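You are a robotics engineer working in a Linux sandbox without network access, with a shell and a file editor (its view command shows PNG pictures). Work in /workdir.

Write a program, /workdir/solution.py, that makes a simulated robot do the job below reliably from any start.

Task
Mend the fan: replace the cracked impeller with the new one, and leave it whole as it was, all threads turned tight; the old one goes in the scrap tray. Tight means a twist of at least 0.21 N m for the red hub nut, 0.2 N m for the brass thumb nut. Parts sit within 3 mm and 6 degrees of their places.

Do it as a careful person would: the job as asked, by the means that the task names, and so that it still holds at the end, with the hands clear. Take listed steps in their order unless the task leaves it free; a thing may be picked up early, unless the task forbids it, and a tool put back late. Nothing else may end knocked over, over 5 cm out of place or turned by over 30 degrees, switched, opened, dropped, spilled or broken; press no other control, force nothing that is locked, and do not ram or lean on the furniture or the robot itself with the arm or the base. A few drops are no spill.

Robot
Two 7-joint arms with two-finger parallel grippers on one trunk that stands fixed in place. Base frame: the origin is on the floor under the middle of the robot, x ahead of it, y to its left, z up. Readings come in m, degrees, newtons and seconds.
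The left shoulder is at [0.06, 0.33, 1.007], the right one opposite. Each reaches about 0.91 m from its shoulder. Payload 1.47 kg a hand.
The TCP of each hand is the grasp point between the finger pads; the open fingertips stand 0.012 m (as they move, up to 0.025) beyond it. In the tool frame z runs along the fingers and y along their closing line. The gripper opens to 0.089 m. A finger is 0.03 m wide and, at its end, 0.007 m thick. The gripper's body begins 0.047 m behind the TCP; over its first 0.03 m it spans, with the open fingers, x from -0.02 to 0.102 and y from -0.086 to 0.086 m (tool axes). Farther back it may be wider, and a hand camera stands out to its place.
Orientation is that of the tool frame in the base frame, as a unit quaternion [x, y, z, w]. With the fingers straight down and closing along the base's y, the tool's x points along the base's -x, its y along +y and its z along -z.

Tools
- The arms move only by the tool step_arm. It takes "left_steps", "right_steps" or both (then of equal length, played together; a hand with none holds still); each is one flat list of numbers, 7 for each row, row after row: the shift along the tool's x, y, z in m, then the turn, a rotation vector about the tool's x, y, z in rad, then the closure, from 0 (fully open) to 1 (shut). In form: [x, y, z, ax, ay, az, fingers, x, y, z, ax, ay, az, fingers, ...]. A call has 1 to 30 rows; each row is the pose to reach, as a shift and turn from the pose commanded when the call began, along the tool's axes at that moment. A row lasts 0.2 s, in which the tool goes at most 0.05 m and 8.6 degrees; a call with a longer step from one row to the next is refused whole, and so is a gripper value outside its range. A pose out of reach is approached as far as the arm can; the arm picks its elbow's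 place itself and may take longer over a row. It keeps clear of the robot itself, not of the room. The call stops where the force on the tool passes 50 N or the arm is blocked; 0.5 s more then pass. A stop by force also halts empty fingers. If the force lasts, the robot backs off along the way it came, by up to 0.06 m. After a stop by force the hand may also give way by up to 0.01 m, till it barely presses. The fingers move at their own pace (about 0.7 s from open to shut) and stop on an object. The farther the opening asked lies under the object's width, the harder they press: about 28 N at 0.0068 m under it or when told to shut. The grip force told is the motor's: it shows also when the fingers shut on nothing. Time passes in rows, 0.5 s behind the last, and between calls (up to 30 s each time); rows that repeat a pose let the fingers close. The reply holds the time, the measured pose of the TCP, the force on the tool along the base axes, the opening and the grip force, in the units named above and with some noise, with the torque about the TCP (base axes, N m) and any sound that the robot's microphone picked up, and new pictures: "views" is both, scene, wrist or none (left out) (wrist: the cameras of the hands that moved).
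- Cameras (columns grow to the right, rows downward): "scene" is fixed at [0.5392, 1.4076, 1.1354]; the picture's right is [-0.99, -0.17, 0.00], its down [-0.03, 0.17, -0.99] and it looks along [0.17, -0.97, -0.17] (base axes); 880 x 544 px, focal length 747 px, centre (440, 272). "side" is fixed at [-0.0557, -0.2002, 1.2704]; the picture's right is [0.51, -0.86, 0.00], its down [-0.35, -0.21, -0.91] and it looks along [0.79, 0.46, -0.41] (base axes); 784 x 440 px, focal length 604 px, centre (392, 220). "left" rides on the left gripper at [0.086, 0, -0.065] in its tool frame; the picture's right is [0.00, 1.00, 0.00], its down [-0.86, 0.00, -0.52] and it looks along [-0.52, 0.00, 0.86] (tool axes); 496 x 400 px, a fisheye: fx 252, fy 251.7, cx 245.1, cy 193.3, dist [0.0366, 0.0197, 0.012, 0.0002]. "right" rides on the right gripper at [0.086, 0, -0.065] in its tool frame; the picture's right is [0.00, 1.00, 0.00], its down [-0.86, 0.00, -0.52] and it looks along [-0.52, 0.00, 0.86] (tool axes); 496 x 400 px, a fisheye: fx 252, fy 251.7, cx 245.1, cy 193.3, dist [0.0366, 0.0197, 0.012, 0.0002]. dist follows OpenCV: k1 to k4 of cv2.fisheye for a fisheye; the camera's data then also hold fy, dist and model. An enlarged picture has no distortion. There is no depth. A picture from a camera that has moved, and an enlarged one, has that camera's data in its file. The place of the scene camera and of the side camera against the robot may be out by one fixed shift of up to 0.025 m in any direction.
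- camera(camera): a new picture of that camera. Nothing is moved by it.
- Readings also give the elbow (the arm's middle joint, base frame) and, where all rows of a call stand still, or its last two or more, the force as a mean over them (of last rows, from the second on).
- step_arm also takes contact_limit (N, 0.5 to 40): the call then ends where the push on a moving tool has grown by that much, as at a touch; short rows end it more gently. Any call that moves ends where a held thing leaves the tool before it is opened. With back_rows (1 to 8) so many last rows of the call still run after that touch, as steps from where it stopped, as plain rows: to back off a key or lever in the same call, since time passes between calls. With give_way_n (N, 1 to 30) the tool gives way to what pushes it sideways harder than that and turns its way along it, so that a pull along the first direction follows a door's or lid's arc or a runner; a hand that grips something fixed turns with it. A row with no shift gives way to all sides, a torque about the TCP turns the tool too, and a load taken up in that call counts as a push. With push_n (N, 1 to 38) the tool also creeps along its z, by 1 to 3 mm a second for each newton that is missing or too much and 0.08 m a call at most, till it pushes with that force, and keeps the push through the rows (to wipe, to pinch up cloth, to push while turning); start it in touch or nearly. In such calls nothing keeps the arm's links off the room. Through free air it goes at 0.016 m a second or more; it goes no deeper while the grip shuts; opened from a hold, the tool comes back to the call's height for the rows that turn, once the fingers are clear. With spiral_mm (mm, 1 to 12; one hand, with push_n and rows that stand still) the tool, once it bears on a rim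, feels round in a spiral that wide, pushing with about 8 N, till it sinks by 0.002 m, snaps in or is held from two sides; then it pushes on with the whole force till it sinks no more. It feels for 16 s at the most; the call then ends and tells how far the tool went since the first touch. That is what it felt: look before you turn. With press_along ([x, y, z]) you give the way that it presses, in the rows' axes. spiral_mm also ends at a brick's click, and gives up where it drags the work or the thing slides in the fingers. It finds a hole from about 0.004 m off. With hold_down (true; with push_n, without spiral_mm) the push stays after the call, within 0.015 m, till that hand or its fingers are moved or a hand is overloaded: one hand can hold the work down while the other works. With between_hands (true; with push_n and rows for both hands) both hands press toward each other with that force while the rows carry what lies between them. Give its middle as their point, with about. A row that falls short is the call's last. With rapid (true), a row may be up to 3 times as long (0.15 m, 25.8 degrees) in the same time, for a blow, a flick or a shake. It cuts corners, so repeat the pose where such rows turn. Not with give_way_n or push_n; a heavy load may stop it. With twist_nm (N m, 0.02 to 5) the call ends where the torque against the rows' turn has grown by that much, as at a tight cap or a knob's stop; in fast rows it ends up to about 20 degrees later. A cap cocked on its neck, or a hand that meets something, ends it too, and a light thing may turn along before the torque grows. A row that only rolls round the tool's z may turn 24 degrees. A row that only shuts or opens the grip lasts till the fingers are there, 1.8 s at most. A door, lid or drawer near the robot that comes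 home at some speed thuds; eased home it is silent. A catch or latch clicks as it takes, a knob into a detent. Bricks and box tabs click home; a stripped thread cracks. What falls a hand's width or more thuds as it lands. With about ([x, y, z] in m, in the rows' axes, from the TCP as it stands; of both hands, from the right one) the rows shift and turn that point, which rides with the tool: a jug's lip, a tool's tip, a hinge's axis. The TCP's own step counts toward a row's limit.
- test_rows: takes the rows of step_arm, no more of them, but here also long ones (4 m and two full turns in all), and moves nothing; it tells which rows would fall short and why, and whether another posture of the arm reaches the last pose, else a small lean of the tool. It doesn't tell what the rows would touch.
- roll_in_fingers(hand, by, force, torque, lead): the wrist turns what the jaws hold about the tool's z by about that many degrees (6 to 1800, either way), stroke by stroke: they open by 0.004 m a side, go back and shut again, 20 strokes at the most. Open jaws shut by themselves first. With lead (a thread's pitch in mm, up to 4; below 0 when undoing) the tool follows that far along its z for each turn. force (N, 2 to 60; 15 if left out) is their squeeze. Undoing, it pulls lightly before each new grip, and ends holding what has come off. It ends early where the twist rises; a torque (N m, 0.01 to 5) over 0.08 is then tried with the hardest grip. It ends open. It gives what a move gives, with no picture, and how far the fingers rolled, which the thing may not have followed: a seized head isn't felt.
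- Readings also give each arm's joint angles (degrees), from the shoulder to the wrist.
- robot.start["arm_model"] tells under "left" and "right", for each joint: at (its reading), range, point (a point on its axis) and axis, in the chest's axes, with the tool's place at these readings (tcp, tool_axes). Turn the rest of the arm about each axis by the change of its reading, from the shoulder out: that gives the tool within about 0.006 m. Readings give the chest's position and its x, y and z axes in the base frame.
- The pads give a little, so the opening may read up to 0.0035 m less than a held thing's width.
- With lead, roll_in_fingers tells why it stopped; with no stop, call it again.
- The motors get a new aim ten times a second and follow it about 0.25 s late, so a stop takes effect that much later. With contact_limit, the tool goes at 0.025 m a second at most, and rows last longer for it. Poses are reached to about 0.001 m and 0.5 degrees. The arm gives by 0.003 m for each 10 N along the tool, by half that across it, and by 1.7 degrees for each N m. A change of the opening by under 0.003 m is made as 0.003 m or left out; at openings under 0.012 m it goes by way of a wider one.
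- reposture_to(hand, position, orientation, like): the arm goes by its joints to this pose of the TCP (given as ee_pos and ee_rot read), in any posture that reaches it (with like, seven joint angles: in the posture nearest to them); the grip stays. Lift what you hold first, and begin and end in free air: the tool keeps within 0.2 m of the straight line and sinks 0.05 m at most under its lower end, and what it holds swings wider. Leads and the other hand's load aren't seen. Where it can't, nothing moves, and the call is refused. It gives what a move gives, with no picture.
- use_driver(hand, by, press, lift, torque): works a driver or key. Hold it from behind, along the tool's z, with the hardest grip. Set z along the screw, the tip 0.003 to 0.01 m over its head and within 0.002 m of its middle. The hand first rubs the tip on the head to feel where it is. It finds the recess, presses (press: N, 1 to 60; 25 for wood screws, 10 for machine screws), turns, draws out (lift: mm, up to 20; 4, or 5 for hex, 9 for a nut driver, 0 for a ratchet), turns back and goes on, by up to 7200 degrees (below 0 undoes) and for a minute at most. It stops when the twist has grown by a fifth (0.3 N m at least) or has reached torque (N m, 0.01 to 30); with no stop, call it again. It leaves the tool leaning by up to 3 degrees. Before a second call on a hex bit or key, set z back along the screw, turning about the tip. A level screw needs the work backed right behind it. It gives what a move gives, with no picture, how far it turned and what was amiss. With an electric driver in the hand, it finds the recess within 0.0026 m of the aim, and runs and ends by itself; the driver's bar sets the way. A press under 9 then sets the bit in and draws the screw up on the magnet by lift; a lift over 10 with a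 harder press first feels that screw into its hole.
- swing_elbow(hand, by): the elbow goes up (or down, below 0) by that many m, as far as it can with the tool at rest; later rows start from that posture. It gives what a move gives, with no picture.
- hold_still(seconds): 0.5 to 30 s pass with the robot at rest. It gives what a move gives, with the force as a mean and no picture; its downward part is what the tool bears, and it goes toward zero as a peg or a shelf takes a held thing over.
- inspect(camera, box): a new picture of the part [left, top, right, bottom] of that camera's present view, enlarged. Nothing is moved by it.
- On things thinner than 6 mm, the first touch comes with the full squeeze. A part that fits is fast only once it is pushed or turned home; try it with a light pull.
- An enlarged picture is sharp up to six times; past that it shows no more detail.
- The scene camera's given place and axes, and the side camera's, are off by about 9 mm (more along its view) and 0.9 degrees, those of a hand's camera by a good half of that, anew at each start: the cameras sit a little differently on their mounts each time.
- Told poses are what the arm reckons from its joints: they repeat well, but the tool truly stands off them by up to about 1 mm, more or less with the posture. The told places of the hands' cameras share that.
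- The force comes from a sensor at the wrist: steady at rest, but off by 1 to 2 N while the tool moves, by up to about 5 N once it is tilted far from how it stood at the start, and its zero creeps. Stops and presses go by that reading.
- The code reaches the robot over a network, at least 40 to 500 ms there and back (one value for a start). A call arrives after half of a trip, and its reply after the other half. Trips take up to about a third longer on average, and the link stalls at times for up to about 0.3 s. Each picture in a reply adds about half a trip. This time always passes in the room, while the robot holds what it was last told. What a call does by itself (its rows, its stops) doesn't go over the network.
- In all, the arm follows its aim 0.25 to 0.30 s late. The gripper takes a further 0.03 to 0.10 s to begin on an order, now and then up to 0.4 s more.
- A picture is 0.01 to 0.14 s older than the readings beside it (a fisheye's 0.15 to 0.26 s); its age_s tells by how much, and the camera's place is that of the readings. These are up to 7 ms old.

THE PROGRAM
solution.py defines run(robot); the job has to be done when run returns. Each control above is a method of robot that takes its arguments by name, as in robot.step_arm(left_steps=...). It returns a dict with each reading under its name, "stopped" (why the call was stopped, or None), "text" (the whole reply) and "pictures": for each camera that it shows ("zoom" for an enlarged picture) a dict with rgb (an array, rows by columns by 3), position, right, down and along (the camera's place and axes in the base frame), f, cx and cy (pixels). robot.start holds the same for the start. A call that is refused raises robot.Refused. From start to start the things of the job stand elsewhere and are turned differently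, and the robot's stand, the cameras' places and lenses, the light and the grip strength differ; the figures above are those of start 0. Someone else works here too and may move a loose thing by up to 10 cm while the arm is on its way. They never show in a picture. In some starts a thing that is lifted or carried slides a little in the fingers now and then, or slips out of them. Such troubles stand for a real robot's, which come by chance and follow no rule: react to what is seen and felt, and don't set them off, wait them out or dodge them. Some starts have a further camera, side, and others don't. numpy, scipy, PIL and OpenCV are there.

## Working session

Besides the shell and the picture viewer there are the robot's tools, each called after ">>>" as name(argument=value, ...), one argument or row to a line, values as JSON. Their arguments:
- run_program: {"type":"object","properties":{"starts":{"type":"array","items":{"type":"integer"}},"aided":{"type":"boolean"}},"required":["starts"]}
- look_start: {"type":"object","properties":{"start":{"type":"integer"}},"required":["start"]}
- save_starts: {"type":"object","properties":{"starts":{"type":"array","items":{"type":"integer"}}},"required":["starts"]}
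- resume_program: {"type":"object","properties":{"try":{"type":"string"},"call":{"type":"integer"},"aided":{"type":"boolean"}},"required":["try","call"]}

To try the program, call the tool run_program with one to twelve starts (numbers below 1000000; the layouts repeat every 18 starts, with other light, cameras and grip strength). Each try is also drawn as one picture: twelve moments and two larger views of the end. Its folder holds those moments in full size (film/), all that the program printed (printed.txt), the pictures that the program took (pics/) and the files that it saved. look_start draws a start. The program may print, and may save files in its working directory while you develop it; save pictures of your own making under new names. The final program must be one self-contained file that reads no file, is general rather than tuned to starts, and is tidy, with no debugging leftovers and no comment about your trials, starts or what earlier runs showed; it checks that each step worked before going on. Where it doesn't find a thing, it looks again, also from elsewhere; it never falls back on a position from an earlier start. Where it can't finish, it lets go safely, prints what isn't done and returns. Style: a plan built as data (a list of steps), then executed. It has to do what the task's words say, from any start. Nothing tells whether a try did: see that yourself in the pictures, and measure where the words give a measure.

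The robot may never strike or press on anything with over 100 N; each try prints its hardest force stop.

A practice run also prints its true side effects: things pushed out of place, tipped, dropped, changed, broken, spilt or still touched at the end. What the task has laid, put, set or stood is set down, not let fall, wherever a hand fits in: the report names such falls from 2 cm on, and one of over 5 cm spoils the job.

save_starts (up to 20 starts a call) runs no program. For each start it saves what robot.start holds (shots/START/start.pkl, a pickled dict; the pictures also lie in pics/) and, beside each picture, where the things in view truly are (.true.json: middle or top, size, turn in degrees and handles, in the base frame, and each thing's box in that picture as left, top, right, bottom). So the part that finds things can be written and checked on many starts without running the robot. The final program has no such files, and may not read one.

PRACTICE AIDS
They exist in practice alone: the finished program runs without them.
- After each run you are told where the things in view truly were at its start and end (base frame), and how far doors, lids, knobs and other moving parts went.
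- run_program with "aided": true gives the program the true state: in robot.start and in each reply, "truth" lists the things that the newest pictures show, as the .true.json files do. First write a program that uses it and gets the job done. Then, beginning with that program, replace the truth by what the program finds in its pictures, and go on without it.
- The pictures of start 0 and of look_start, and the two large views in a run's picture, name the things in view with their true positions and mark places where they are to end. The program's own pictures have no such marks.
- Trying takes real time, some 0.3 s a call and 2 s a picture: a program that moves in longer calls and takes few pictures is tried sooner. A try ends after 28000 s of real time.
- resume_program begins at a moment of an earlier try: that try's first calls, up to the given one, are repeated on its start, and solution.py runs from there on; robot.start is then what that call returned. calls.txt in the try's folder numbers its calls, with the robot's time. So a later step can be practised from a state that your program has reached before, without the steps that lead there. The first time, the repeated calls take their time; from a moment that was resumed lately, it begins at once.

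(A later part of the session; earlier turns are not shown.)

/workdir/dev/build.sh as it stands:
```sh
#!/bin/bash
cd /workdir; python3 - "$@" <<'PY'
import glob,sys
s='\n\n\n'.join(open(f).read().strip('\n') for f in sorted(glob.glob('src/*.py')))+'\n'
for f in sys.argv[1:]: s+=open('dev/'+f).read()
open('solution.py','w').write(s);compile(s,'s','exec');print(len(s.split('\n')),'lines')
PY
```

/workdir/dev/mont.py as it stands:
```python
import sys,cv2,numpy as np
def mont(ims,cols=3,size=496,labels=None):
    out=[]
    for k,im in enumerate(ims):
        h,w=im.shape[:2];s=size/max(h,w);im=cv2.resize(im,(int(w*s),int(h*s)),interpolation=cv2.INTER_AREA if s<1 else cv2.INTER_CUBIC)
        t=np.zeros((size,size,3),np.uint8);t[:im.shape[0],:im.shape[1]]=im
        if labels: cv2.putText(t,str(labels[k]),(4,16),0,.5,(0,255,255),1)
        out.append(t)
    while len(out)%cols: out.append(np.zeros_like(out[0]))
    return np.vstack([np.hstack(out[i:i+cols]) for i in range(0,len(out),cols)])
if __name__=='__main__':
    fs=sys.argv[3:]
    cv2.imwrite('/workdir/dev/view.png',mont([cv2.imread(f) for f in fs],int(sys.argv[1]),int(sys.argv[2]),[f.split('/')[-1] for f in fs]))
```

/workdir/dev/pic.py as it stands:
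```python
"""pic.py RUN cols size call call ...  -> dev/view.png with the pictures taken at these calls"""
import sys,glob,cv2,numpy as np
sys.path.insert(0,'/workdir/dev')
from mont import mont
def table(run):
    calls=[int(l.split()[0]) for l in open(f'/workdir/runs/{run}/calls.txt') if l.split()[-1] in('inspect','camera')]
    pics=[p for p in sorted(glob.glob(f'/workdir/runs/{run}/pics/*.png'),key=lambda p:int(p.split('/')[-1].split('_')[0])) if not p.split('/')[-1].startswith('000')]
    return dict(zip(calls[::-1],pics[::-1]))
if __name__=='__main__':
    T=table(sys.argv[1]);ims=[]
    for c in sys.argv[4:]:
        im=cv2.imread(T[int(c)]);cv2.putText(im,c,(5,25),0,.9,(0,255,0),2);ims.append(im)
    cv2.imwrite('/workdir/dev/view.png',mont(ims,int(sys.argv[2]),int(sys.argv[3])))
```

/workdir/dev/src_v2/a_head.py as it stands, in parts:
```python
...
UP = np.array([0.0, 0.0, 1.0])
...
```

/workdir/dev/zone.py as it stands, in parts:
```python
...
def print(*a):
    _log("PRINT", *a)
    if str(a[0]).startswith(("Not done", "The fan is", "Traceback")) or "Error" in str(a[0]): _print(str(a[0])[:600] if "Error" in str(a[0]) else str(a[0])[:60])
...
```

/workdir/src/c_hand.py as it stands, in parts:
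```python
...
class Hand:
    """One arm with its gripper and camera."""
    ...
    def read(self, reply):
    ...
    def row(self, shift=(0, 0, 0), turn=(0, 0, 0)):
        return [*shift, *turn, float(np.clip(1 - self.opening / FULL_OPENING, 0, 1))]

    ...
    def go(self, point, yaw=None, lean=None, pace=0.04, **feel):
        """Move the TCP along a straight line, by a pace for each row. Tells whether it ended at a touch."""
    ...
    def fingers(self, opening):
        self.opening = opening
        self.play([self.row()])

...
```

>>> resume_program(
  try="044_start1058",
  call=152,
)

```text
start 1058: the program ran to its end; ended at 352 s after 0 calls; force stops 0; side effects: cf nut is still touched; picture: runs/046_start1058/film.png
truly, at the start (base frame, m): fan motor middle [0.615, 0.126, 0.806], turned -138.0 degrees; new impeller middle [0.507, -0.1, 0.754], turned -2.0 degrees; fan guard middle [0.621, 0.119, 0.866], turned -138.0 degrees; red hub nut middle [0.615, 0.126, 0.835], turned -138.0 degrees; brass thumb nut middle [0.672, 0.063, 0.867], turned -138.0 degrees; brass thumb nut middle [0.641, 0.206, 0.867], turned -138.0 degrees; brass thumb nut middle [0.533, 0.108, 0.867], turned -138.0 degrees; cracked impeller middle [0.616, 0.126, 0.814], turned -138.0 degrees; scrap top [0.461, -0.296, 0.744], turned -16.0 degrees; scrap tray middle [0.461, -0.296, 0.755], turned -16.0 degrees
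truly, at the end (base frame, m): fan motor middle [0.615, 0.126, 0.806], turned -138.0 degrees; new impeller middle [0.507, -0.1, 0.754], turned -2.0 degrees; fan guard middle [0.621, 0.119, 0.866], turned -138.0 degrees; red hub nut middle [0.615, 0.126, 0.835], turned -138.0 degrees; brass thumb nut middle [0.634, 0.324, 0.921], turned -25.0 degrees; brass thumb nut middle [0.641, 0.206, 0.867], turned -138.0 degrees; brass thumb nut middle [0.533, 0.108, 0.867], turned -138.0 degrees; cracked impeller middle [0.616, 0.126, 0.814], turned -138.0 degrees; scrap top [0.461, -0.296, 0.744], turned -16.0 degrees; leaflet middle [0.886, 0.088, 0.873], turned -91.0 degrees; yellow lead middle [0.482, -0.64, 0.743]; yellow plug middle [0.61, -0.61, 0.748], turned -90.0 degrees; scrap tray middle [0.461, -0.296, 0.755], turned -16.0 degrees; yellow plug middle [0.61, -0.67, 0.748], turned -90.0 degrees
352.1 None [0.6349, 0.3248, 0.9408] [0.3, -0.1, -0.1] 0.024
```

```bash
cd /workdir; cp dev/solution_v5.py solution.py; md5sum solution.py
```

```text
bad59a305f5d1fe51e7ad0377e1983b5  solution.py
```

```bash
cd /workdir; cat > dev/stub.py <<'E'
def run(robot):
    s = robot.start
    print(s["time"], s["stopped"], s["left_ee_pos"], s["left_force"], s["left_width"])
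E
cp dev/stub.py solution.py; sed -n 260,640p runs/044_start1058/calls.txt | awk '{d=$2-p; p=$2; printf "%s:%.1f%s ", $1,d,(substr($4,1,1)=="s"?"":substr($4,1,1))} END{print ""}' | cut -c1-1800
```

```text
260:591.2i 261:4.9 262:1.3 263:0.4i 264:3.6 265:2.5 266:3.4 267:4.8 268:3.3 269:4.8 270:3.3 271:5.1 272:3.3 273:4.8 274:3.3 275:5.0 276:3.4 277:5.0 278:3.4 279:5.0 280:3.3 281:1.3 282:0.5i 283:1.7 284:1.3 285:2.2 286:3.5 287:6.5 288:1.9 289:0.4i 290:2.4 291:3.6 292:2.2 293:1.3 294:2.2 295:3.5 296:0.4i 297:2.8 298:1.3 299:0.4i 300:3.5 301:1.3 302:2.3 303:3.6 304:2.5 305:0.4i 306:2.3 307:3.5 308:2.5 309:1.4 310:2.1 311:2.6 312:0.3i 313:0.8i 314:1.7 315:1.5 316:0.4i 317:3.4 318:3.6 319:3.3 320:4.8 321:3.4 322:5.1 323:4.1 324:5.6 325:3.3 326:4.9 327:3.4 328:5.0 329:3.4 330:4.7 331:3.5 332:5.1 333:3.3 334:1.4 335:0.4i 336:1.7 337:1.3 338:2.2 339:3.3 340:1.4 341:6.1 342:0.4i 343:3.2 344:3.7 345:2.2 346:1.4 347:3.0 348:3.0 349:0.4c 350:4.1 351:0.4i 352:0.7i 353:0.6c 354:1.8 355:1.6 356:0.4i 357:3.7 358:2.0 359:2.1 360:3.6 361:1.6 362:3.3 363:0.5i 364:2.3 365:3.7 366:2.3 367:1.3 368:2.1 369:2.0 370:0.4c 371:2.7 372:0.4i 373:0.7i 374:0.6c 375:1.6 376:2.1 377:0.4i 378:0.7i 379:0.7c 380:1.5 381:6.4 382:0.4i 383:3.4 384:1.5 385:2.2 386:3.7 387:1.8 388:2.5 389:0.4i 390:2.0 391:0.4i 392:1.9 393:1.6 394:1.3 395:4.0 396:2.3 397:1.3 398:1.8 399:1.5 400:0.5i 401:0.6i 402:0.8c 403:2.5 404:0.4i 405:0.6i 406:2.0 407:6.4 408:1.5 409:0.6i 410:3.6 411:1.3 412:2.2 413:3.5 414:2.0 415:2.3 416:0.4i 417:1.7 418:0.4i 419:1.7 420:1.5 421:1.4 422:1.8 423:2.3 424:1.3 425:0.6i 426:1.6 427:3.4 428:3.4 429:5.7 430:3.6 431:4.8 432:3.3 433:4.8 434:3.5 435:4.8 436:3.4 437:4.9 438:3.5 439:4.8 440:3.6 441:5.5 442:2.9 443:0.4i 444:4.3 445:1.2 446:1.1 447:1.2 448:1.1 449:1.2 450:1.4 451:1.7 452:3.2 453:0.4i 454:2.4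 455:0.4i 456:2.1 457:0.5i 458:2.8 459:0.5i 460:2.0 461:6.3 462:1.6 463:0.4i 464:3.4 465:1.3 466:2.2 467:3.5 468:1.7 469:2.3 470:0.4i 471:2.0 472:0.4i 473:2.6 474:1.3 475:1.4 476:2.4 477:2.4 478:1.3 4
```

>>> resume_program(
  try="044_start1058",
  call=212,
)

```text
start 1058: the program ran to its end; ended at 510 s after 0 calls; force stops 0; side effects: cf nut is still touched; picture: runs/047_start1058/film.png
truly, at the start (base frame, m): fan motor middle [0.615, 0.126, 0.806], turned -138.0 degrees; new impeller middle [0.507, -0.1, 0.754], turned -2.0 degrees; fan guard middle [0.621, 0.119, 0.866], turned -138.0 degrees; red hub nut middle [0.615, 0.126, 0.835], turned -138.0 degrees; brass thumb nut middle [0.672, 0.063, 0.867], turned -138.0 degrees; brass thumb nut middle [0.641, 0.206, 0.867], turned -138.0 degrees; brass thumb nut middle [0.533, 0.108, 0.867], turned -138.0 degrees; cracked impeller middle [0.616, 0.126, 0.814], turned -138.0 degrees; scrap top [0.461, -0.296, 0.744], turned -16.0 degrees; scrap tray middle [0.461, -0.296, 0.755], turned -16.0 degrees
truly, at the end (base frame, m): fan motor middle [0.615, 0.126, 0.806], turned -138.0 degrees; new impeller middle [0.507, -0.1, 0.754], turned -2.0 degrees; fan guard middle [0.621, 0.119, 0.866], turned -138.0 degrees; red hub nut middle [0.615, 0.126, 0.835], turned -138.0 degrees; brass thumb nut middle [0.636, 0.326, 0.747], turned -25.0 degrees; brass thumb nut middle [0.616, 0.396, 0.914], turned -163.0 degrees; brass thumb nut middle [0.533, 0.108, 0.867], turned -138.0 degrees; cracked impeller middle [0.616, 0.126, 0.814], turned -138.0 degrees; scrap top [0.461, -0.296, 0.744], turned -16.0 degrees; yellow lead middle [0.482, -0.64, 0.743]; yellow plug middle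 [0.61, -0.61, 0.748], turned -90.0 degrees; leaflet middle [0.886, 0.088, 0.873], turned -91.0 degrees; scrap tray middle [0.461, -0.296, 0.755], turned -16.0 degrees; masking tape middle [0.956, 0.585, 0.752], turned -90.0 degrees; yellow plug middle [0.61, -0.67, 0.748], turned -90.0 degrees
509.6 None [0.6158, 0.3952, 0.9339] [-0.1, -0.5, -0.6] 0.0248
```

```bash
cd /workdir; cp dev/solution_v5.py solution.py; md5sum solution.py
```

```text
bad59a305f5d1fe51e7ad0377e1983b5  solution.py
```

```bash
cd /workdir; cp dev/stub.py solution.py; sed -n 477,640p runs/044_start1058/calls.txt | awk '{d=$2-p; p=$2; printf "%s:%.1f%s ", $1,d,(substr($4,1,1)=="s"?"":substr($4,1,1))} END{print ""}'; ls runs/047_start1058; head -3 runs/047_start1058/calls.txt;  python3 dev/pic.py 044_start1058 6 220 203 209 217 218 221 222 226 236 237 240 241 245
```

```text
477:1109.4 478:1.3 479:1.6 480:2.2 481:0.5i 482:2.8 483:0.4i 484:0.7i 485:1.8 486:6.3 487:1.6 488:0.4i 489:3.7 490:1.4 491:2.1 492:3.6 493:2.0 494:2.7 495:0.5i 496:1.6 497:0.5i 498:1.7 499:1.4 500:1.3 501:1.6 502:2.0 503:1.4 504:0.5i 505:1.6 506:3.4 507:3.3 508:4.8 509:3.4 510:4.8 511:3.4 512:4.9 513:3.4 514:5.0 515:3.3 516:4.8 517:3.5 518:5.4 519:3.4 520:5.0 521:2.8 522:0.4i 523:4.1 524:1.1 525:1.3 526:1.2 527:1.3 528:1.5 529:3.0 530:0.4i 531:0.7i 532:1.6 533:6.3 534:1.6 535:0.5i 536:3.6 537:1.4 538:2.2 539:3.5 540:2.0 541:2.3 542:0.3i 543:1.6 544:0.5i 545:1.7 546:1.5 547:1.4 548:1.6 549:1.8 550:1.4 551:0.4i 552:1.6 553:3.6 554:3.3 555:4.8 556:3.4 557:4.8 558:3.3 559:4.8 560:3.3 561:5.7 562:4.2 563:5.6 564:3.4 565:5.1 566:3.4 567:4.8 568:2.9 569:0.4i 570:4.2 571:1.2 572:1.1 573:1.4 574:1.6 575:4.1 576:0.4i 577:0.7i 578:3.5 579:6.3 580:1.5 581:0.4i 582:3.5 583:1.3 584:2.1 585:3.6 586:1.9 587:3.6 588:0.4i 589:1.6 590:0.4i 591:1.7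 592:1.4 593:1.4 594:1.5 595:1.9 596:1.3 597:0.4i 598:1.7 599:3.4 600:3.3 601:4.7 602:3.4 603:5.0 604:3.5 605:4.8 606:3.4 607:5.2 608:3.4 609:5.0 610:3.5 611:4.8 612:3.3 613:5.0 614:2.9 615:0.5i 616:4.0 617:1.2 618:1.1 619:1.3 620:1.6 621:3.3 622:0.4i 623:1.9 624:0.5i 625:2.5 626:0.4i 627:0.8i 628:2.3 629:0.4i 630:0.7i 631:2.2 632:0.4i 633:0.7i 634:1.6 635:3.5 
calls.txt
film
film.png
printed.txt
solution.py
1 0.3 s camera
2 1.0 s camera
3 7.6 s step_arm
```

>>> resume_program(
  try="044_start1058",
  call=634,
)

```text
start 1058: the program ran to its end; ended at 1508 s after 0 calls; force stops 1, the hardest at 96 N; side effects: none; picture: runs/048_start1058/film.png
truly, at the start (base frame, m): fan motor middle [0.615, 0.126, 0.806], turned -138.0 degrees; new impeller middle [0.507, -0.1, 0.754], turned -2.0 degrees; fan guard middle [0.621, 0.119, 0.866], turned -138.0 degrees; red hub nut middle [0.615, 0.126, 0.835], turned -138.0 degrees; brass thumb nut middle [0.672, 0.063, 0.867], turned -138.0 degrees; brass thumb nut middle [0.641, 0.206, 0.867], turned -138.0 degrees; brass thumb nut middle [0.533, 0.108, 0.867], turned -138.0 degrees; cracked impeller middle [0.616, 0.126, 0.814], turned -138.0 degrees; scrap top [0.461, -0.296, 0.744], turned -16.0 degrees; scrap tray middle [0.461, -0.296, 0.755], turned -16.0 degrees
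truly, at the end (base frame, m): fan motor middle [0.476, 0.328, 0.806], turned -152.0 degrees; new impeller middle [0.507, -0.1, 0.754], turned -2.0 degrees; fan guard middle [0.48, 0.32, 0.866], turned -152.0 degrees; red hub nut middle [0.476, 0.328, 0.835], turned -152.0 degrees; brass thumb nut middle [0.636, 0.326, 0.747], turned -25.0 degrees; brass thumb nut middle [0.614, 0.373, 0.747], turned 107.0 degrees; brass thumb nut middle [0.392, 0.331, 0.867], turned -151.0 degrees; cracked impeller middle [0.477, 0.328, 0.814], turned -152.0 degrees; scrap top [0.461, -0.296, 0.744], turned -16.0 degrees; leaflet middle [0.886, 0.088, 0.873], turned -91.0 degrees; yellow lead middle [0.482, -0.64, 0.743]; yellow plug middle [0.61, -0.61, 0.748], turned -90.0 degrees; scrap tray middle [0.461, -0.296, 0.755], turned -16.0 degrees; yellow plug middle [0.61, -0.67, 0.748], turned -90.0 degrees
1507.3 None [0.5777, 0.1184, 0.9689] [1.0, -1.2, 0.3] 0.0368
```

```bash
cd /workdir; cp dev/solution_v5.py solution.py; md5sum solution.py
```

```text
bad59a305f5d1fe51e7ad0377e1983b5  solution.py
```

View /workdir/dev/view.png

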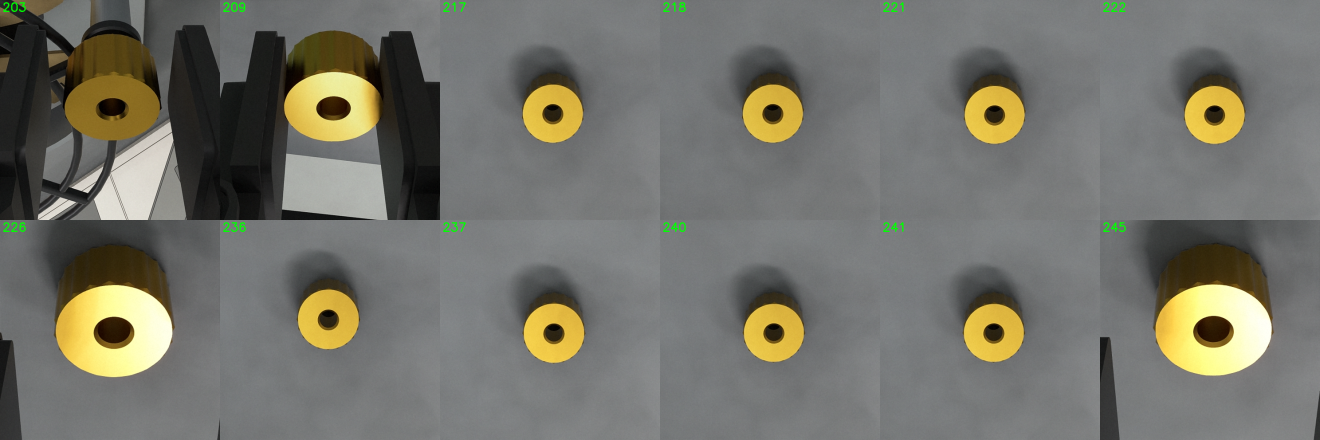

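```bash
cd /workdir; cat > dev/edge.py <<'E'


def run(robot):
    hand = Hand(robot, "left")
    def nut():
        r = robot.camera(camera="left")
        t = min((t for t in r["truth"] if "thumb" in t["name"]), key=lambda t: np.linalg.norm(np.array(t["centre"]) - [0.636, 0.326, 0.747]))
        return np.r_[t["centre"][:2], 0.755]
    def raw(rows, **feel):
        r = robot.step_arm(left_steps=np.ravel(rows).tolist(), views="none", **feel); hand.read(r)
        return "%s w %.4f Fz %.0f z %.4f" % ((r["stopped"] or "-")[:70], r["left_width"], r["left_force"][2], hand.tcp[2])
    for shut in (0.0, 0.018):
        for depth in (-0.002, -0.001, 0.0, 0.0007, 0.0015):
            hand.opening = 0.028
            hand.go(np.array([0.6, 0.326, 0.9]), 0.0, 0.0)
            top = nut()
            hand.go(top + 0.045 * UP)
            hand.go(top + (0.024 - depth) * UP, pace=0.003, contact_limit=4)
            hand.opening = shut
            a = raw([hand.row((0, 0, 0.003 * k)) for k in (1, 2, 3)], contact_limit=3)
            b = raw([hand.row((0, 0, -0.03 * k)) for k in (1, 2)]) if hand.width < 0.02 else "held"
            print(shut, depth, a, "|", b[:40])
            hand.fingers(0.034)
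            hand.go(hand.tcp + 0.03 * UP)
E
dev/build.sh edge.py
```

```text
1415 lines
```

>>> resume_program(
  try="044_start1058",
  call=158,
  aided=true,
)

```text
start 1058: the program ran to its end; ended at 490 s after 80 calls; force stops 0; side effects: none; picture: runs/049_start1058/film.png
truly, at the start (base frame, m): fan motor middle [0.615, 0.126, 0.806], turned -138.0 degrees; new impeller middle [0.507, -0.1, 0.754], turned -2.0 degrees; fan guard middle [0.621, 0.119, 0.866], turned -138.0 degrees; red hub nut middle [0.615, 0.126, 0.835], turned -138.0 degrees; brass thumb nut middle [0.672, 0.063, 0.867], turned -138.0 degrees; brass thumb nut middle [0.641, 0.206, 0.867], turned -138.0 degrees; brass thumb nut middle [0.533, 0.108, 0.867], turned -138.0 degrees; cracked impeller middle [0.616, 0.126, 0.814], turned -138.0 degrees; scrap top [0.461, -0.296, 0.744], turned -16.0 degrees; scrap tray middle [0.461, -0.296, 0.755], turned -16.0 degrees
truly, at the end (base frame, m): fan motor middle [0.615, 0.126, 0.806], turned -138.0 degrees; new impeller middle [0.507, -0.1, 0.754], turned -2.0 degrees; fan guard middle [0.621, 0.119, 0.866], turned -138.0 degrees; red hub nut middle [0.615, 0.126, 0.835], turned -138.0 degrees; brass thumb nut middle [0.635, 0.33, 0.747], turned -24.0 degrees; brass thumb nut middle [0.641, 0.206, 0.867], turned -138.0 degrees; brass thumb nut middle [0.533, 0.108, 0.867], turned -138.0 degrees; cracked impeller middle [0.616, 0.126, 0.814], turned -138.0 degrees; scrap top [0.461, -0.296, 0.744], turned -16.0 degrees; leaflet middle [0.886, 0.088, 0.873], turned -91.0 degrees; yellow lead middle [0.482, -0.64, 0.743]; yellow plug middle [0.61, -0.61, 0.748], turned -90.0 degrees; scrap tray middle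 [0.461, -0.296, 0.755], turned -16.0 degrees; masking tape middle [0.956, 0.585, 0.752], turned -90.0 degrees; yellow plug middle [0.61, -0.67, 0.748], turned -90.0 degrees
0.0 -0.002 stopped in row 3 (left hand): the force on the tool changed by as much w 0.0000 Fz 1 z 0.7794 | - w 0.0000 Fz 1 z 0.8394
0.0 -0.001 stopped in row 3 (left hand): the force on the tool changed by as much w 0.0000 Fz 1 z 0.7795 | - w 0.0000 Fz 0 z 0.8391
0.0 0.0 stopped in row 3 (left hand): the force on the tool changed by as much w 0.0000 Fz 1 z 0.7795 | - w 0.0000 Fz 1 z 0.8396
0.0 0.0007 stopped in row 2 (left hand): the force on the tool changed by as much w 0.0000 Fz 3 z 0.7795 | - w 0.0000 Fz 0 z 0.8374
0.0 0.0015 stopped in row 2 (left hand): the force on the tool changed by as much w 0.0248 Fz 0 z 0.7777 | held
0.018 -0.002 stopped in row 3 (left hand): the force on the tool changed by as much w 0.0176 Fz 0 z 0.7801 | - w 0.0176 Fz 0 z 0.8411
0.018 -0.001 stopped in row 2 (left hand): the force on the tool changed by as much w 0.0176 Fz 1 z 0.7803 | - w 0.0176 Fz 1 z 0.8408
0.018 0.0 stopped in row 2 (left hand): the force on the tool changed by as much w 0.0176 Fz 2 z 0.7803 | - w 0.0176 Fz 0 z 0.8397
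0.018 0.0007 stopped in row 2 (left hand): the force on the tool changed by as much w 0.0176 Fz 3 z 0.7804 | - w 0.0176 Fz 0 z 0.8389
0.018 0.0015 stopped in row 2 (left hand): the force on the tool changed by as much w 0.0176 Fz 3 z 0.7806 | - w 0.0176 Fz 0 z 0.8390
```

```bash
cd /workdir; cp dev/solution_v5.py solution.py; md5sum solution.py
```

```text
bad59a305f5d1fe51e7ad0377e1983b5  solution.py
```

```bash
cd /workdir; cat > solution.py <<'E'
def run(robot):
    print(robot.start["text"][:900])
E
```

```text
(no output)
```

>>> resume_program(
  try="044_start1058",
  call=211,
)

```text
start 1058: the program ran to its end; ended at 509 s after 0 calls; force stops 0; side effects: cf nut is still touched; picture: runs/050_start1058/film.png
truly, at the start (base frame, m): fan motor middle [0.615, 0.126, 0.806], turned -138.0 degrees; new impeller middle [0.507, -0.1, 0.754], turned -2.0 degrees; fan guard middle [0.621, 0.119, 0.866], turned -138.0 degrees; red hub nut middle [0.615, 0.126, 0.835], turned -138.0 degrees; brass thumb nut middle [0.672, 0.063, 0.867], turned -138.0 degrees; brass thumb nut middle [0.641, 0.206, 0.867], turned -138.0 degrees; brass thumb nut middle [0.533, 0.108, 0.867], turned -138.0 degrees; cracked impeller middle [0.616, 0.126, 0.814], turned -138.0 degrees; scrap top [0.461, -0.296, 0.744], turned -16.0 degrees; scrap tray middle [0.461, -0.296, 0.755], turned -16.0 degrees
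truly, at the end (base frame, m): fan motor middle [0.615, 0.126, 0.806], turned -138.0 degrees; new impeller middle [0.507, -0.1, 0.754], turned -2.0 degrees; fan guard middle [0.621, 0.119, 0.866], turned -138.0 degrees; red hub nut middle [0.615, 0.126, 0.835], turned -138.0 degrees; brass thumb nut middle [0.595, 0.312, 0.747], turned -116.0 degrees; brass thumb nut middle [0.614, 0.396, 0.752], turned -162.0 degrees; brass thumb nut middle [0.533, 0.108, 0.867], turned -138.0 degrees; cracked impeller middle [0.616, 0.126, 0.814], turned -138.0 degrees; scrap top [0.461, -0.296, 0.744], turned -16.0 degrees; masking tape middle [0.956, 0.585, 0.752], turned -90.0 degrees; yellow lead middle [0.482, -0.64, 0.743]; leaflet middle [0.886, 0.088, 0.873], turned -91.0 degrees; yellow plug middle [0.61, -0.61, 0.748], turned -90.0 degrees; scrap tray middle [0.461, -0.296, 0.755], turned -16.0 degrees; yellow plug middle [0.61, -0.67, 0.748], turned -90.0 degrees
time: 508.4
left_ee_pos: [0.6141, 0.3956, 0.7692]
left_ee_rot: [0.996, 0.085, -0.001, 0.002]
left_force: [-0.1, -0.3, -0.1]
left_wrist_torque: [0.03, -0.02, 0.0]
left_width: 0.0248
left_grasp_force: 28.4
left_joint angles: [-8.5, 32.4, 1.9, 107.2, -1.3, 40.6, 3.8]
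left_elbow: [0.2591, 0.3579, 1.226]
right_ee_pos: [0.4803, -0.4899, 1.1203]
right_ee_rot: [0.984, -0.181, 0.0, -0.001]
right_force: [0.0, 0.8, 0.2]
right_wrist_torque: [-0.13, 0.01, -0.01]
right_width: 0.0888
right_grasp_force: 0.1
right_joint angles: [-16.2, -4.7, -4.5, 97.0, -0.3, 87.7, 0.2]
right_elbow: [0.0859, -0.342, 1.3029]
left joints allow a turn about the tool's z of: [210.0, -210.0]
chest position: [0.0, -0.0, 1.0071]
chest axes: [[1.0, 0.0, 0.0], [0.0, 1.0, 0.0], [0.0, 0.0, 1.0]]
```

```bash
cd /workdir; cp dev/solution_v5.py solution.py; md5sum solution.py; grep -h "left the tool" runs/0[2-4]*/log.txt | awk '{print $3,$4,$7,$8}' | wc -l; grep -h "left the tool" runs/0[2-4]*/log.txt | sed -E 's/ +/ /g' | cut -c1-200 | grep -v " w 0.0 " | head -12
```

```text
bad59a305f5d1fe51e7ad0377e1983b5  solution.py
20
 272 534.2 l 4 [ 0.3983 -0.142 0.9403] yaw -49.9 lean 0.1 J -19.4 -0.6 w 0.0055 F [0.7, -0.1, -0.5] Tz 0.0 stopped in row 4 (left hand): the held thing left the tool; the commanded p ['heard: thud']
```

```bash
cd /workdir; dev/build.sh; md5sum solution.py dev/solution_v5.py; grep -nE "open\(|pickle|truth|log\.txt" solution.py | head; ls runs | grep -cE "start(1061|1063|1064|1065|1067|1069|1071|1072|1073|1076|1078|1094)$"
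```

```text
1391 lines
bad59a305f5d1fe51e7ad0377e1983b5  solution.py
bad59a305f5d1fe51e7ad0377e1983b5  dev/solution_v5.py
0
```

>>> run_program(
  starts=[1061,1063,1064,1065,1067,1069,1071,1072,1073,1076,1078,1094],
  aided=false,
)

```text
start 1061: the program ran to its end; ended at 1127 s after 557 calls; force stops 0; side effects: none; picture: runs/051_start1061/film.png
truly, at the start (base frame, m): fan motor middle [0.62, 0.321, 0.806], turned -86.0 degrees; new impeller middle [0.449, 0.058, 0.754], turned -158.0 degrees; fan guard middle [0.629, 0.322, 0.866], turned -86.0 degrees; red hub nut middle [0.62, 0.321, 0.835], turned -86.0 degrees; brass thumb nut middle [0.704, 0.327, 0.867], turned -86.0 degrees; brass thumb nut middle [0.573, 0.391, 0.867], turned -86.0 degrees; brass thumb nut middle [0.583, 0.246, 0.867], turned -86.0 degrees; cracked impeller middle [0.62, 0.321, 0.814], turned -86.0 degrees; scrap top [0.636, -0.045, 0.744], turned -90.0 degrees; scrap tray middle [0.636, -0.045, 0.755], turned -90.0 degrees
truly, at the end (base frame, m): fan motor middle [0.62, 0.321, 0.806], turned -86.0 degrees; new impeller middle [0.621, 0.321, 0.814], turned -159.0 degrees; fan guard middle [0.629, 0.322, 0.866], turned -86.0 degrees; red hub nut middle [0.62, 0.321, 0.835], turned -140.0 degrees; brass thumb nut middle [0.703, 0.327, 0.867], turned -138.0 degrees; brass thumb nut middle [0.573, 0.391, 0.867], turned -151.0 degrees; brass thumb nut middle [0.583, 0.246, 0.867], turned -149.0 degrees; cracked impeller middle [0.639, -0.044, 0.758], turned -116.0 degrees; scrap top [0.636, -0.045, 0.744], turned -90.0 degrees; yellow lead middle [0.482, -0.44, 0.743]; yellow plug middle [0.61, -0.47, 0.748], turned -90.0 degrees; yellow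 plug middle [0.61, -0.41, 0.748], turned -90.0 degrees
The hub nut bears 0.32 N m.
The first thumb nut bears 0.29 N m.
The second thumb nut bears 0.30 N m.
The third thumb nut bears 0.27 N m.
The fan is mended.

start 1063: the program ran to its end; ended at 2234 s after 1254 calls; force stops 0; side effects: none; picture: runs/051_start1063/film.png
truly, at the start (base frame, m): fan motor middle [0.689, 0.176, 0.806], turned -103.0 degrees; new impeller middle [0.546, -0.194, 0.754], turned -110.0 degrees; fan guard middle [0.697, 0.174, 0.866], turned -103.0 degrees; red hub nut middle [0.689, 0.176, 0.835], turned -103.0 degrees; brass thumb nut middle [0.771, 0.158, 0.867], turned -103.0 degrees; brass thumb nut middle [0.664, 0.256, 0.867], turned -103.0 degrees; brass thumb nut middle [0.632, 0.115, 0.867], turned -103.0 degrees; cracked impeller middle [0.689, 0.177, 0.814], turned -103.0 degrees; scrap top [0.736, -0.145, 0.744], turned -90.0 degrees; scrap tray middle [0.736, -0.145, 0.755], turned -90.0 degrees
truly, at the end (base frame, m): fan motor middle [0.63, 0.183, 0.806], turned -101.0 degrees; new impeller middle [0.546, -0.194, 0.754], turned -110.0 degrees; fan guard middle [0.639, 0.181, 0.866], turned -101.0 degrees; red hub nut middle [0.63, 0.183, 0.835], turned -101.0 degrees; brass thumb nut middle [0.606, -0.011, 0.747], turned 138.0 degrees; brass thumb nut middle [0.583, 0.272, 0.758], turned -80.0 degrees; brass thumb nut middle [0.575, 0.12, 0.867], turned -101.0 degrees; cracked impeller middle [0.63, 0.183, 0.814], turned -101.0 degrees; scrap top [0.736, -0.145, 0.744], turned -90.0 degrees; yellow lead middle [0.582, -0.54, 0.743]; yellow plug middle [0.71, -0.51, 0.748], turned -90.0 degrees; yellow plug middle [0.71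, -0.57, 0.748], turned -90.0 degrees
set aside second thumb nut: the second thumb nut slipped out of the fingers
letting go: the fingers did not shut on the second thumb nut
letting go: the fingers did not shut on the second thumb nut
set aside second thumb nut: the second thumb nut is not to be found
letting go: the fingers did not shut on the second thumb nut
letting go: the fingers did not shut on the second thumb nut
set aside second thumb nut: the second thumb nut is not to be found
letting go: the fingers did not shut on the second thumb nut
letting go: the fingers did not shut on the second thumb nut
set aside second thumb nut: the second thumb nut is not to be found
letting go: the fingers met something at the second thumb nut
letting go: the fingers did not shut on the second thumb nut
set aside second thumb nut: the second thumb nut is not to be found
letting go: the fingers did not shut on the second thumb nut
letting go: the fingers did not shut on the second thumb nut
set aside second thumb nut: the second thumb nut is not to be found
letting go: the fingers did not shut on the second thumb nut
letting go: the fingers met something at the second thumb nut
Not done: set aside second thumb nut; unscrew third thumb nut; set aside third thumb nut; set aside guard; unscrew hub nut; set aside hub nut; scrap cracked impeller; put on new impeller; put on hub nut; tighten hub nut; put on guard; put on first thumb nut; tighten first thumb nut; put on second thumb nut; tighten second thumb nut; put on third thumb nut; tighten third thumb nut; push fan back; look over; withdraw

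start 1064: the program ran to its end; ended at 1324 s after 651 calls; force stops 0; side effects: none; picture: runs/051_start1064/film.png
truly, at the start (base frame, m): fan motor middle [0.63, 0.061, 0.806], turned -137.0 degrees; new impeller middle [0.492, -0.209, 0.754], turned -5.0 degrees; fan guard middle [0.636, 0.054, 0.866], turned -137.0 degrees; red hub nut middle [0.63, 0.061, 0.835], turned -137.0 degrees; brass thumb nut middle [0.688, -0.001, 0.867], turned -137.0 degrees; brass thumb nut middle [0.655, 0.141, 0.867], turned -137.0 degrees; brass thumb nut middle [0.548, 0.042, 0.867], turned -137.0 degrees; cracked impeller middle [0.63, 0.061, 0.814], turned -137.0 degrees; scrap top [0.686, -0.245, 0.744], turned -90.0 degrees; scrap tray middle [0.686, -0.245, 0.755], turned -90.0 degrees
truly, at the end (base frame, m): fan motor middle [0.629, 0.062, 0.806], turned -142.0 degrees; new impeller middle [0.629, 0.062, 0.814], turned 2.0 degrees; fan guard middle [0.635, 0.055, 0.866], turned -142.0 degrees; red hub nut middle [0.629, 0.062, 0.835], turned 135.0 degrees; brass thumb nut middle [0.681, -0.004, 0.867], turned 152.0 degrees; brass thumb nut middle [0.66, 0.14, 0.867], turned 142.0 degrees; brass thumb nut middle [0.546, 0.05, 0.867], turned 155.0 degrees; cracked impeller middle [0.688, -0.245, 0.758], turned -119.0 degrees; scrap top [0.686, -0.245, 0.744], turned -90.0 degrees; yellow lead middle [0.532, -0.64, 0.743]; yellow plug middle [0.66, -0.61, 0.748], turned -90.0 degrees
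set aside first thumb nut: the first thumb nut slipped out of the fingers
put on hub nut: the hub nut is no longer where it was
The hub nut bears 0.32 N m.
The first thumb nut bears 0.36 N m.
The second thumb nut bears 0.35 N m.
The third thumb nut bears 0.29 N m.
The fan is mended.

start 1065: the program ran to its end; ended at 1095 s after 507 calls; force stops 0; side effects: none; picture: runs/051_start1065/film.png
truly, at the start (base frame, m): fan motor middle [0.593, 0.296, 0.806], turned -32.0 degrees; new impeller middle [0.49, 0.002, 0.754], turned 26.0 degrees; fan guard middle [0.597, 0.303, 0.866], turned -32.0 degrees; red hub nut middle [0.593, 0.296, 0.835], turned -32.0 degrees; brass thumb nut middle [0.637, 0.367, 0.867], turned -32.0 degrees; brass thumb nut middle [0.509, 0.298, 0.867], turned -32.0 degrees; brass thumb nut middle [0.633, 0.222, 0.867], turned -32.0 degrees; cracked impeller middle [0.592, 0.296, 0.814], turned -32.0 degrees; scrap top [0.716, -0.043, 0.744], turned 131.0 degrees; scrap tray middle [0.716, -0.043, 0.755], turned 131.0 degrees
truly, at the end (base frame, m): fan motor middle [0.592, 0.296, 0.806], turned -31.0 degrees; new impeller middle [0.592, 0.295, 0.814], turned 41.0 degrees; fan guard middle [0.598, 0.303, 0.866], turned -31.0 degrees; red hub nut middle [0.592, 0.296, 0.835], turned -98.0 degrees; brass thumb nut middle [0.636, 0.367, 0.867], turned -89.0 degrees; brass thumb nut middle [0.509, 0.298, 0.867], turned -92.0 degrees; brass thumb nut middle [0.633, 0.222, 0.867], turned -114.0 degrees; cracked impeller middle [0.718, -0.042, 0.758], turned -61.0 degrees; scrap top [0.716, -0.043, 0.744], turned 131.0 degrees; yellow lead middle [0.532, -0.54, 0.743]; yellow plug middle [0.66, -0.51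, 0.748], turned -90.0 degrees; yellow plug middle [0.66, -0.57, 0.748], turned -90.0 degrees
The hub nut bears 0.29 N m.
The first thumb nut bears 0.29 N m.
The second thumb nut bears 0.30 N m.
The third thumb nut bears 0.33 N m.
The fan is mended.

start 1067: the program ran to its end; ended at 1056 s after 513 calls; force stops 0; side effects: none; picture: runs/051_start1067/film.png
truly, at the start (base frame, m): fan motor middle [0.515, 0.201, 0.806], turned -67.0 degrees; new impeller middle [0.369, -0.061, 0.754], turned 108.0 degrees; fan guard middle [0.524, 0.204, 0.866], turned -67.0 degrees; red hub nut middle [0.515, 0.201, 0.835], turned -67.0 degrees; brass thumb nut middle [0.593, 0.233, 0.867], turned -67.0 degrees; brass thumb nut middle [0.449, 0.252, 0.867], turned -67.0 degrees; brass thumb nut middle [0.505, 0.117, 0.867], turned -67.0 degrees; cracked impeller middle [0.515, 0.201, 0.814], turned -67.0 degrees; scrap top [0.586, -0.145, 0.744], turned -90.0 degrees; scrap tray middle [0.586, -0.145, 0.755], turned -90.0 degrees; leaflet middle [0.838, 0.055, 0.873], turned -100.0 degrees
truly, at the end (base frame, m): fan motor middle [0.515, 0.201, 0.806], turned -67.0 degrees; new impeller middle [0.516, 0.201, 0.814], turned 149.0 degrees; fan guard middle [0.524, 0.204, 0.866], turned -67.0 degrees; red hub nut middle [0.515, 0.201, 0.835], turned -130.0 degrees; brass thumb nut middle [0.593, 0.234, 0.867], turned -166.0 degrees; brass thumb nut middle [0.448, 0.252, 0.867], turned -145.0 degrees; brass thumb nut middle [0.505, 0.118, 0.867], turned -132.0 degrees; cracked impeller middle [0.588, -0.146, 0.758], turned -87.0 degrees; scrap top [0.586, -0.145, 0.744], turned -90.0 degrees; yellow plug middle [0.56, -0.51, 0.748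], turned -90.0 degrees; yellow lead middle [0.432, -0.54, 0.743]; yellow plug middle [0.56, -0.57, 0.748], turned -90.0 degrees
The hub nut bears 0.30 N m.
put on first thumb nut: the first thumb nut is no longer where it was
The first thumb nut bears 0.33 N m.
The second thumb nut bears 0.31 N m.
The third thumb nut bears 0.32 N m.
The fan is mended.

start 1069: the program ran to its end; ended at 1284 s after 659 calls; force stops 0; side effects: none; picture: runs/051_start1069/film.png
truly, at the start (base frame, m): fan motor middle [0.654, 0.142, 0.806], turned -98.0 degrees; new impeller middle [0.541, -0.158, 0.754], turned 30.0 degrees; fan guard middle [0.663, 0.141, 0.866], turned -98.0 degrees; red hub nut middle [0.654, 0.142, 0.835], turned -98.0 degrees; brass thumb nut middle [0.738, 0.13, 0.867], turned -98.0 degrees; brass thumb nut middle [0.623, 0.22, 0.867], turned -98.0 degrees; brass thumb nut middle [0.602, 0.076, 0.867], turned -98.0 degrees; cracked impeller middle [0.655, 0.142, 0.814], turned -98.0 degrees; scrap top [0.736, -0.095, 0.744], turned -90.0 degrees; scrap tray middle [0.736, -0.095, 0.755], turned -90.0 degrees
truly, at the end (base frame, m): fan motor middle [0.652, 0.143, 0.806], turned -94.0 degrees; new impeller middle [0.651, 0.142, 0.814], turned 47.0 degrees; fan guard middle [0.66, 0.141, 0.866], turned -94.0 degrees; red hub nut middle [0.652, 0.143, 0.835], turned 159.0 degrees; brass thumb nut middle [0.735, 0.137, 0.867], turned -147.0 degrees; brass thumb nut middle [0.615, 0.218, 0.867], turned -129.0 degrees; brass thumb nut middle [0.605, 0.073, 0.867], turned -155.0 degrees; cracked impeller middle [0.736, -0.096, 0.758], turned -105.0 degrees; scrap top [0.736, -0.095, 0.744], turned -90.0 degrees;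 yellow lead middle [0.582, -0.49, 0.743]; yellow plug middle [0.71, -0.52, 0.748], turned -90.0 degrees; yellow plug middle [0.71, -0.46, 0.748], turned -90.0 degrees
set aside second thumb nut: the second thumb nut slipped out of the fingers
put on hub nut: the hub nut slipped out of the fingers
put on hub nut: the fingers met something at the hub nut
The hub nut bears 0.30 N m.
The first thumb nut bears 0.29 N m.
The second thumb nut bears 0.29 N m.
The third thumb nut bears 0.34 N m.
The fan is mended.

start 1071: the program ran to its end; ended at 1028 s after 514 calls; force stops 0; side effects: none; picture: runs/051_start1071/film.png
truly, at the start (base frame, m): fan motor middle [0.559, 0.204, 0.806], turned -41.0 degrees; new impeller middle [0.484, -0.096, 0.754], turned -25.0 degrees; fan guard middle [0.565, 0.211, 0.866], turned -41.0 degrees; red hub nut middle [0.559, 0.204, 0.835], turned -41.0 degrees; brass thumb nut middle [0.615, 0.267, 0.867], turned -41.0 degrees; brass thumb nut middle [0.477, 0.22, 0.867], turned -41.0 degrees; brass thumb nut middle [0.587, 0.125, 0.867], turned -41.0 degrees; cracked impeller middle [0.559, 0.204, 0.814], turned -41.0 degrees; scrap top [0.686, -0.145, 0.744], turned -90.0 degrees
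truly, at the end (base frame, m): fan motor middle [0.559, 0.204, 0.806], turned -41.0 degrees; new impeller middle [0.558, 0.204, 0.814], turned 30.0 degrees; fan guard middle [0.566, 0.211, 0.866], turned -41.0 degrees; red hub nut middle [0.559, 0.204, 0.835], turned -104.0 degrees; brass thumb nut middle [0.614, 0.267, 0.867], turned -103.0 degrees; brass thumb nut middle [0.477, 0.221, 0.867], turned -103.0 degrees; brass thumb nut middle [0.586, 0.125, 0.867], turned -98.0 degrees; cracked impeller middle [0.689, -0.144, 0.758], turned -71.0 degrees; scrap top [0.686, -0.145, 0.744], turned -90.0 degrees; yellow lead middle [0.532, -0.54, 0.743]; yellow plug middle [0.66, -0.51, 0.748], turned -90.0 degrees; yellow plug middle [0.66, -0.57, 0.748], turned -90.0 degrees
The hub nut bears 0.36 N m.
The first thumb nut bears 0.30 N m.
The second thumb nut bears 0.34 N m.
The third thumb nut bears 0.33 N m.
The fan is mended.

start 1072: the program ran to its end; ended at 1025 s after 505 calls; force stops 0; side effects: none; picture: runs/051_start1072/film.png
truly, at the start (base frame, m): fan motor middle [0.523, 0.16, 0.806], turned -17.0 degrees; new impeller middle [0.398, -0.143, 0.754], turned 120.0 degrees; fan guard middle [0.526, 0.169, 0.866], turned -17.0 degrees; red hub nut middle [0.523, 0.16, 0.835], turned -17.0 degrees; brass thumb nut middle [0.547, 0.241, 0.867], turned -17.0 degrees; brass thumb nut middle [0.442, 0.141, 0.867], turned -17.0 degrees; brass thumb nut middle [0.581, 0.099, 0.867], turned -17.0 degrees; cracked impeller middle [0.523, 0.161, 0.814], turned -17.0 degrees; scrap top [0.586, -0.095, 0.744], turned -90.0 degrees; scrap tray middle [0.586, -0.095, 0.755], turned -90.0 degrees
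truly, at the end (base frame, m): fan motor middle [0.523, 0.161, 0.806], turned -16.0 degrees; new impeller middle [0.522, 0.16, 0.814], turned 125.0 degrees; fan guard middle [0.524, 0.169, 0.866], turned -16.0 degrees; red hub nut middle [0.523, 0.161, 0.835], turned -85.0 degrees; brass thumb nut middle [0.546, 0.241, 0.867], turned -72.0 degrees; brass thumb nut middle [0.441, 0.14, 0.867], turned -87.0 degrees; brass thumb nut middle [0.581, 0.1, 0.867], turned -71.0 degrees; cracked impeller middle [0.588, -0.094, 0.758], turned -36.0 degrees; scrap top [0.586, -0.095, 0.744], turned -90.0 degrees; yellow lead middle [0.432, -0.49, 0.743]; yellow plug middle [0.56, -0.52, 0.748], turned -90.0 degrees; yellow plug middle [0.56, -0.46, 0.748], turned -90.0 degrees
The hub nut bears 0.34 N m.
The first thumb nut bears 0.32 N m.
The second thumb nut bears 0.34 N m.
The third thumb nut bears 0.29 N m.
The fan is mended.

start 1073: the program ran to its end; ended at 1107 s after 499 calls; force stops 0; side effects: none; picture: runs/051_start1073/film.png
truly, at the start (base frame, m): fan motor middle [0.615, 0.264, 0.806], turned -64.0 degrees; new impeller middle [0.447, 0.028, 0.754], turned -121.0 degrees; fan guard middle [0.623, 0.268, 0.866], turned -64.0 degrees; red hub nut middle [0.615, 0.264, 0.835], turned -64.0 degrees; brass thumb nut middle [0.691, 0.301, 0.867], turned -64.0 degrees; brass thumb nut middle [0.545, 0.31, 0.867], turned -64.0 degrees; brass thumb nut middle [0.61, 0.18, 0.867], turned -64.0 degrees; cracked impeller middle [0.615, 0.264, 0.814], turned -64.0 degrees; scrap top [0.647, -0.054, 0.744], turned -86.0 degrees; scrap tray middle [0.647, -0.054, 0.755], turned -86.0 degrees
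truly, at the end (base frame, m): fan motor middle [0.615, 0.264, 0.806], turned -64.0 degrees; new impeller middle [0.615, 0.264, 0.814], turned -64.0 degrees; fan guard middle [0.623, 0.268, 0.866], turned -63.0 degrees; red hub nut middle [0.615, 0.264, 0.835], turned -131.0 degrees; brass thumb nut middle [0.69, 0.301, 0.867], turned -86.0 degrees; brass thumb nut middle [0.545, 0.31, 0.867], turned -123.0 degrees; brass thumb nut middle [0.61, 0.18, 0.867], turned -122.0 degrees; cracked impeller middle [0.649, -0.053, 0.758], turned -83.0 degrees; scrap top [0.647, -0.054, 0.744], turned -86.0 degrees; yellow lead middle [0.482, -0.54, 0.743]; yellow plug middle [0.61, -0.51, 0.748], turned -90.0 degrees; yellow plug middle [0.61, -0.57, 0.748], turned -90.0 degrees
The hub nut bears 0.35 N m.
The first thumb nut bears 0.29 N m.
The second thumb nut bears 0.29 N m.
The third thumb nut bears 0.33 N m.
The fan is mended.

start 1076: the program ran to its end; ended at 1077 s after 514 calls; force stops 0; side effects: none; picture: runs/051_start1076/film.png
truly, at the start (base frame, m): fan motor middle [0.615, 0.126, 0.806], turned -138.0 degrees; new impeller middle [0.507, -0.1, 0.754], turned -2.0 degrees; fan guard middle [0.621, 0.119, 0.866], turned -138.0 degrees; red hub nut middle [0.615, 0.126, 0.835], turned -138.0 degrees; brass thumb nut middle [0.672, 0.063, 0.867], turned -138.0 degrees; brass thumb nut middle [0.641, 0.206, 0.867], turned -138.0 degrees; brass thumb nut middle [0.533, 0.108, 0.867], turned -138.0 degrees; cracked impeller middle [0.616, 0.126, 0.814], turned -138.0 degrees; scrap top [0.461, -0.296, 0.744], turned -16.0 degrees; scrap tray middle [0.461, -0.296, 0.755], turned -16.0 degrees
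truly, at the end (base frame, m): fan motor middle [0.615, 0.125, 0.806], turned -138.0 degrees; new impeller middle [0.614, 0.125, 0.814], turned 10.0 degrees; fan guard middle [0.621, 0.118, 0.866], turned -138.0 degrees; red hub nut middle [0.615, 0.125, 0.835], turned 169.0 degrees; brass thumb nut middle [0.671, 0.063, 0.867], turned 159.0 degrees; brass thumb nut middle [0.641, 0.205, 0.867], turned 158.0 degrees; brass thumb nut middle [0.533, 0.108, 0.867], turned 140.0 degrees; cracked impeller middle [0.464, -0.296, 0.758], turned -177.0 degrees; scrap top [0.461, -0.296, 0.744], turned -16.0 degrees; yellow lead middle [0.482, -0.64, 0.743]; yellow plug middle [0.61, -0.61, 0.748], turned -90.0 degrees; scrap tray middle [0.461, -0.296, 0.755], turned -16.0 degrees; yellow plug middle [0.61, -0.67, 0.748], turned -90.0 degrees
put on hub nut: the hub nut is no longer where it was
The hub nut bears 0.37 N m.
The first thumb nut bears 0.35 N m.
The second thumb nut bears 0.32 N m.
The third thumb nut bears 0.30 N m.
The fan is mended.

start 1078: the program ran to its end; ended at 1203 s after 571 calls; force stops 0; side effects: none; picture: runs/051_start1078/film.png
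truly, at the start (base frame, m): fan motor middle [0.626, 0.063, 0.806], turned -80.0 degrees; new impeller middle [0.43, -0.166, 0.754], turned 2.0 degrees; fan guard middle [0.634, 0.065, 0.866], turned -80.0 degrees; red hub nut middle [0.626, 0.063, 0.835], turned -80.0 degrees; brass thumb nut middle [0.708, 0.078, 0.867], turned -80.0 degrees; brass thumb nut middle [0.571, 0.127, 0.867], turned -80.0 degrees; brass thumb nut middle [0.597, -0.016, 0.867], turned -80.0 degrees; cracked impeller middle [0.626, 0.063, 0.814], turned -80.0 degrees; scrap top [0.636, -0.195, 0.744], turned -90.0 degrees
truly, at the end (base frame, m): fan motor middle [0.624, 0.066, 0.806], turned -79.0 degrees; new impeller middle [0.624, 0.065, 0.814], turned -8.0 degrees; fan guard middle [0.632, 0.067, 0.866], turned -78.0 degrees; red hub nut middle [0.624, 0.066, 0.835], turned -151.0 degrees; brass thumb nut middle [0.707, 0.082, 0.867], turned -154.0 degrees; brass thumb nut middle [0.569, 0.129, 0.867], turned -145.0 degrees; brass thumb nut middle [0.598, -0.014, 0.867], turned -108.0 degrees; cracked impeller middle [0.636, -0.194, 0.758], turned -98.0 degrees; scrap top [0.636, -0.195, 0.744], turned -90.0 degrees; yellow lead middle [0.482, -0.59, 0.743]; yellow plug middle [0.61, -0.56, 0.748], turned -90.0 degrees; yellow plug middle [0.61, -0.62, 0.748], turned -90.0 degrees
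The hub nut bears 0.31 N m.
The first thumb nut bears 0.31 N m.
The second thumb nut bears 0.31 N m.
put on third thumb nut: the third thumb nut is no longer where it was
The third thumb nut bears 0.30 N m.
The fan is mended.

start 1094: the program ran to its end; ended at 1044 s after 510 calls; force stops 0; side effects: none; picture: runs/051_start1094/film.png
truly, at the start (base frame, m): fan motor middle [0.616, 0.125, 0.806], turned -138.0 degrees; new impeller middle [0.507, -0.1, 0.754], turned -2.0 degrees; fan guard middle [0.621, 0.119, 0.866], turned -138.0 degrees; red hub nut middle [0.616, 0.125, 0.835], turned -138.0 degrees; brass thumb nut middle [0.672, 0.063, 0.867], turned -138.0 degrees; brass thumb nut middle [0.641, 0.205, 0.867], turned -138.0 degrees; brass thumb nut middle [0.533, 0.108, 0.867], turned -138.0 degrees; cracked impeller middle [0.616, 0.126, 0.814], turned -138.0 degrees; scrap top [0.461, -0.296, 0.744], turned -16.0 degrees; scrap tray middle [0.461, -0.296, 0.755], turned -16.0 degrees
truly, at the end (base frame, m): fan motor middle [0.615, 0.125, 0.806], turned -138.0 degrees; new impeller middle [0.614, 0.125, 0.814], turned 6.0 degrees; fan guard middle [0.62, 0.118, 0.866], turned -138.0 degrees; red hub nut middle [0.615, 0.125, 0.835], turned 149.0 degrees; brass thumb nut middle [0.671, 0.063, 0.867], turned 163.0 degrees; brass thumb nut middle [0.641, 0.205, 0.867], turned 164.0 degrees; brass thumb nut middle [0.533, 0.108, 0.867], turned 168.0 degrees; cracked impeller middle [0.463, -0.296, 0.758], turned -178.0 degrees; scrap top [0.461, -0.296, 0.744], turned -16.0 degrees; yellow lead middle [0.482, -0.64, 0.743]; yellow plug middle [0.61, -0.61, 0.748], turned -90.0 degrees; scrap tray middle [0.461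, -0.296, 0.755], turned -16.0 degrees; yellow plug middle [0.61, -0.67, 0.748], turned -90.0 degrees
put on hub nut: the hub nut is no longer where it was
The hub nut bears 0.31 N m.
The first thumb nut bears 0.31 N m.
The second thumb nut bears 0.33 N m.
The third thumb nut bears 0.34 N m.
The fan is mended.
```

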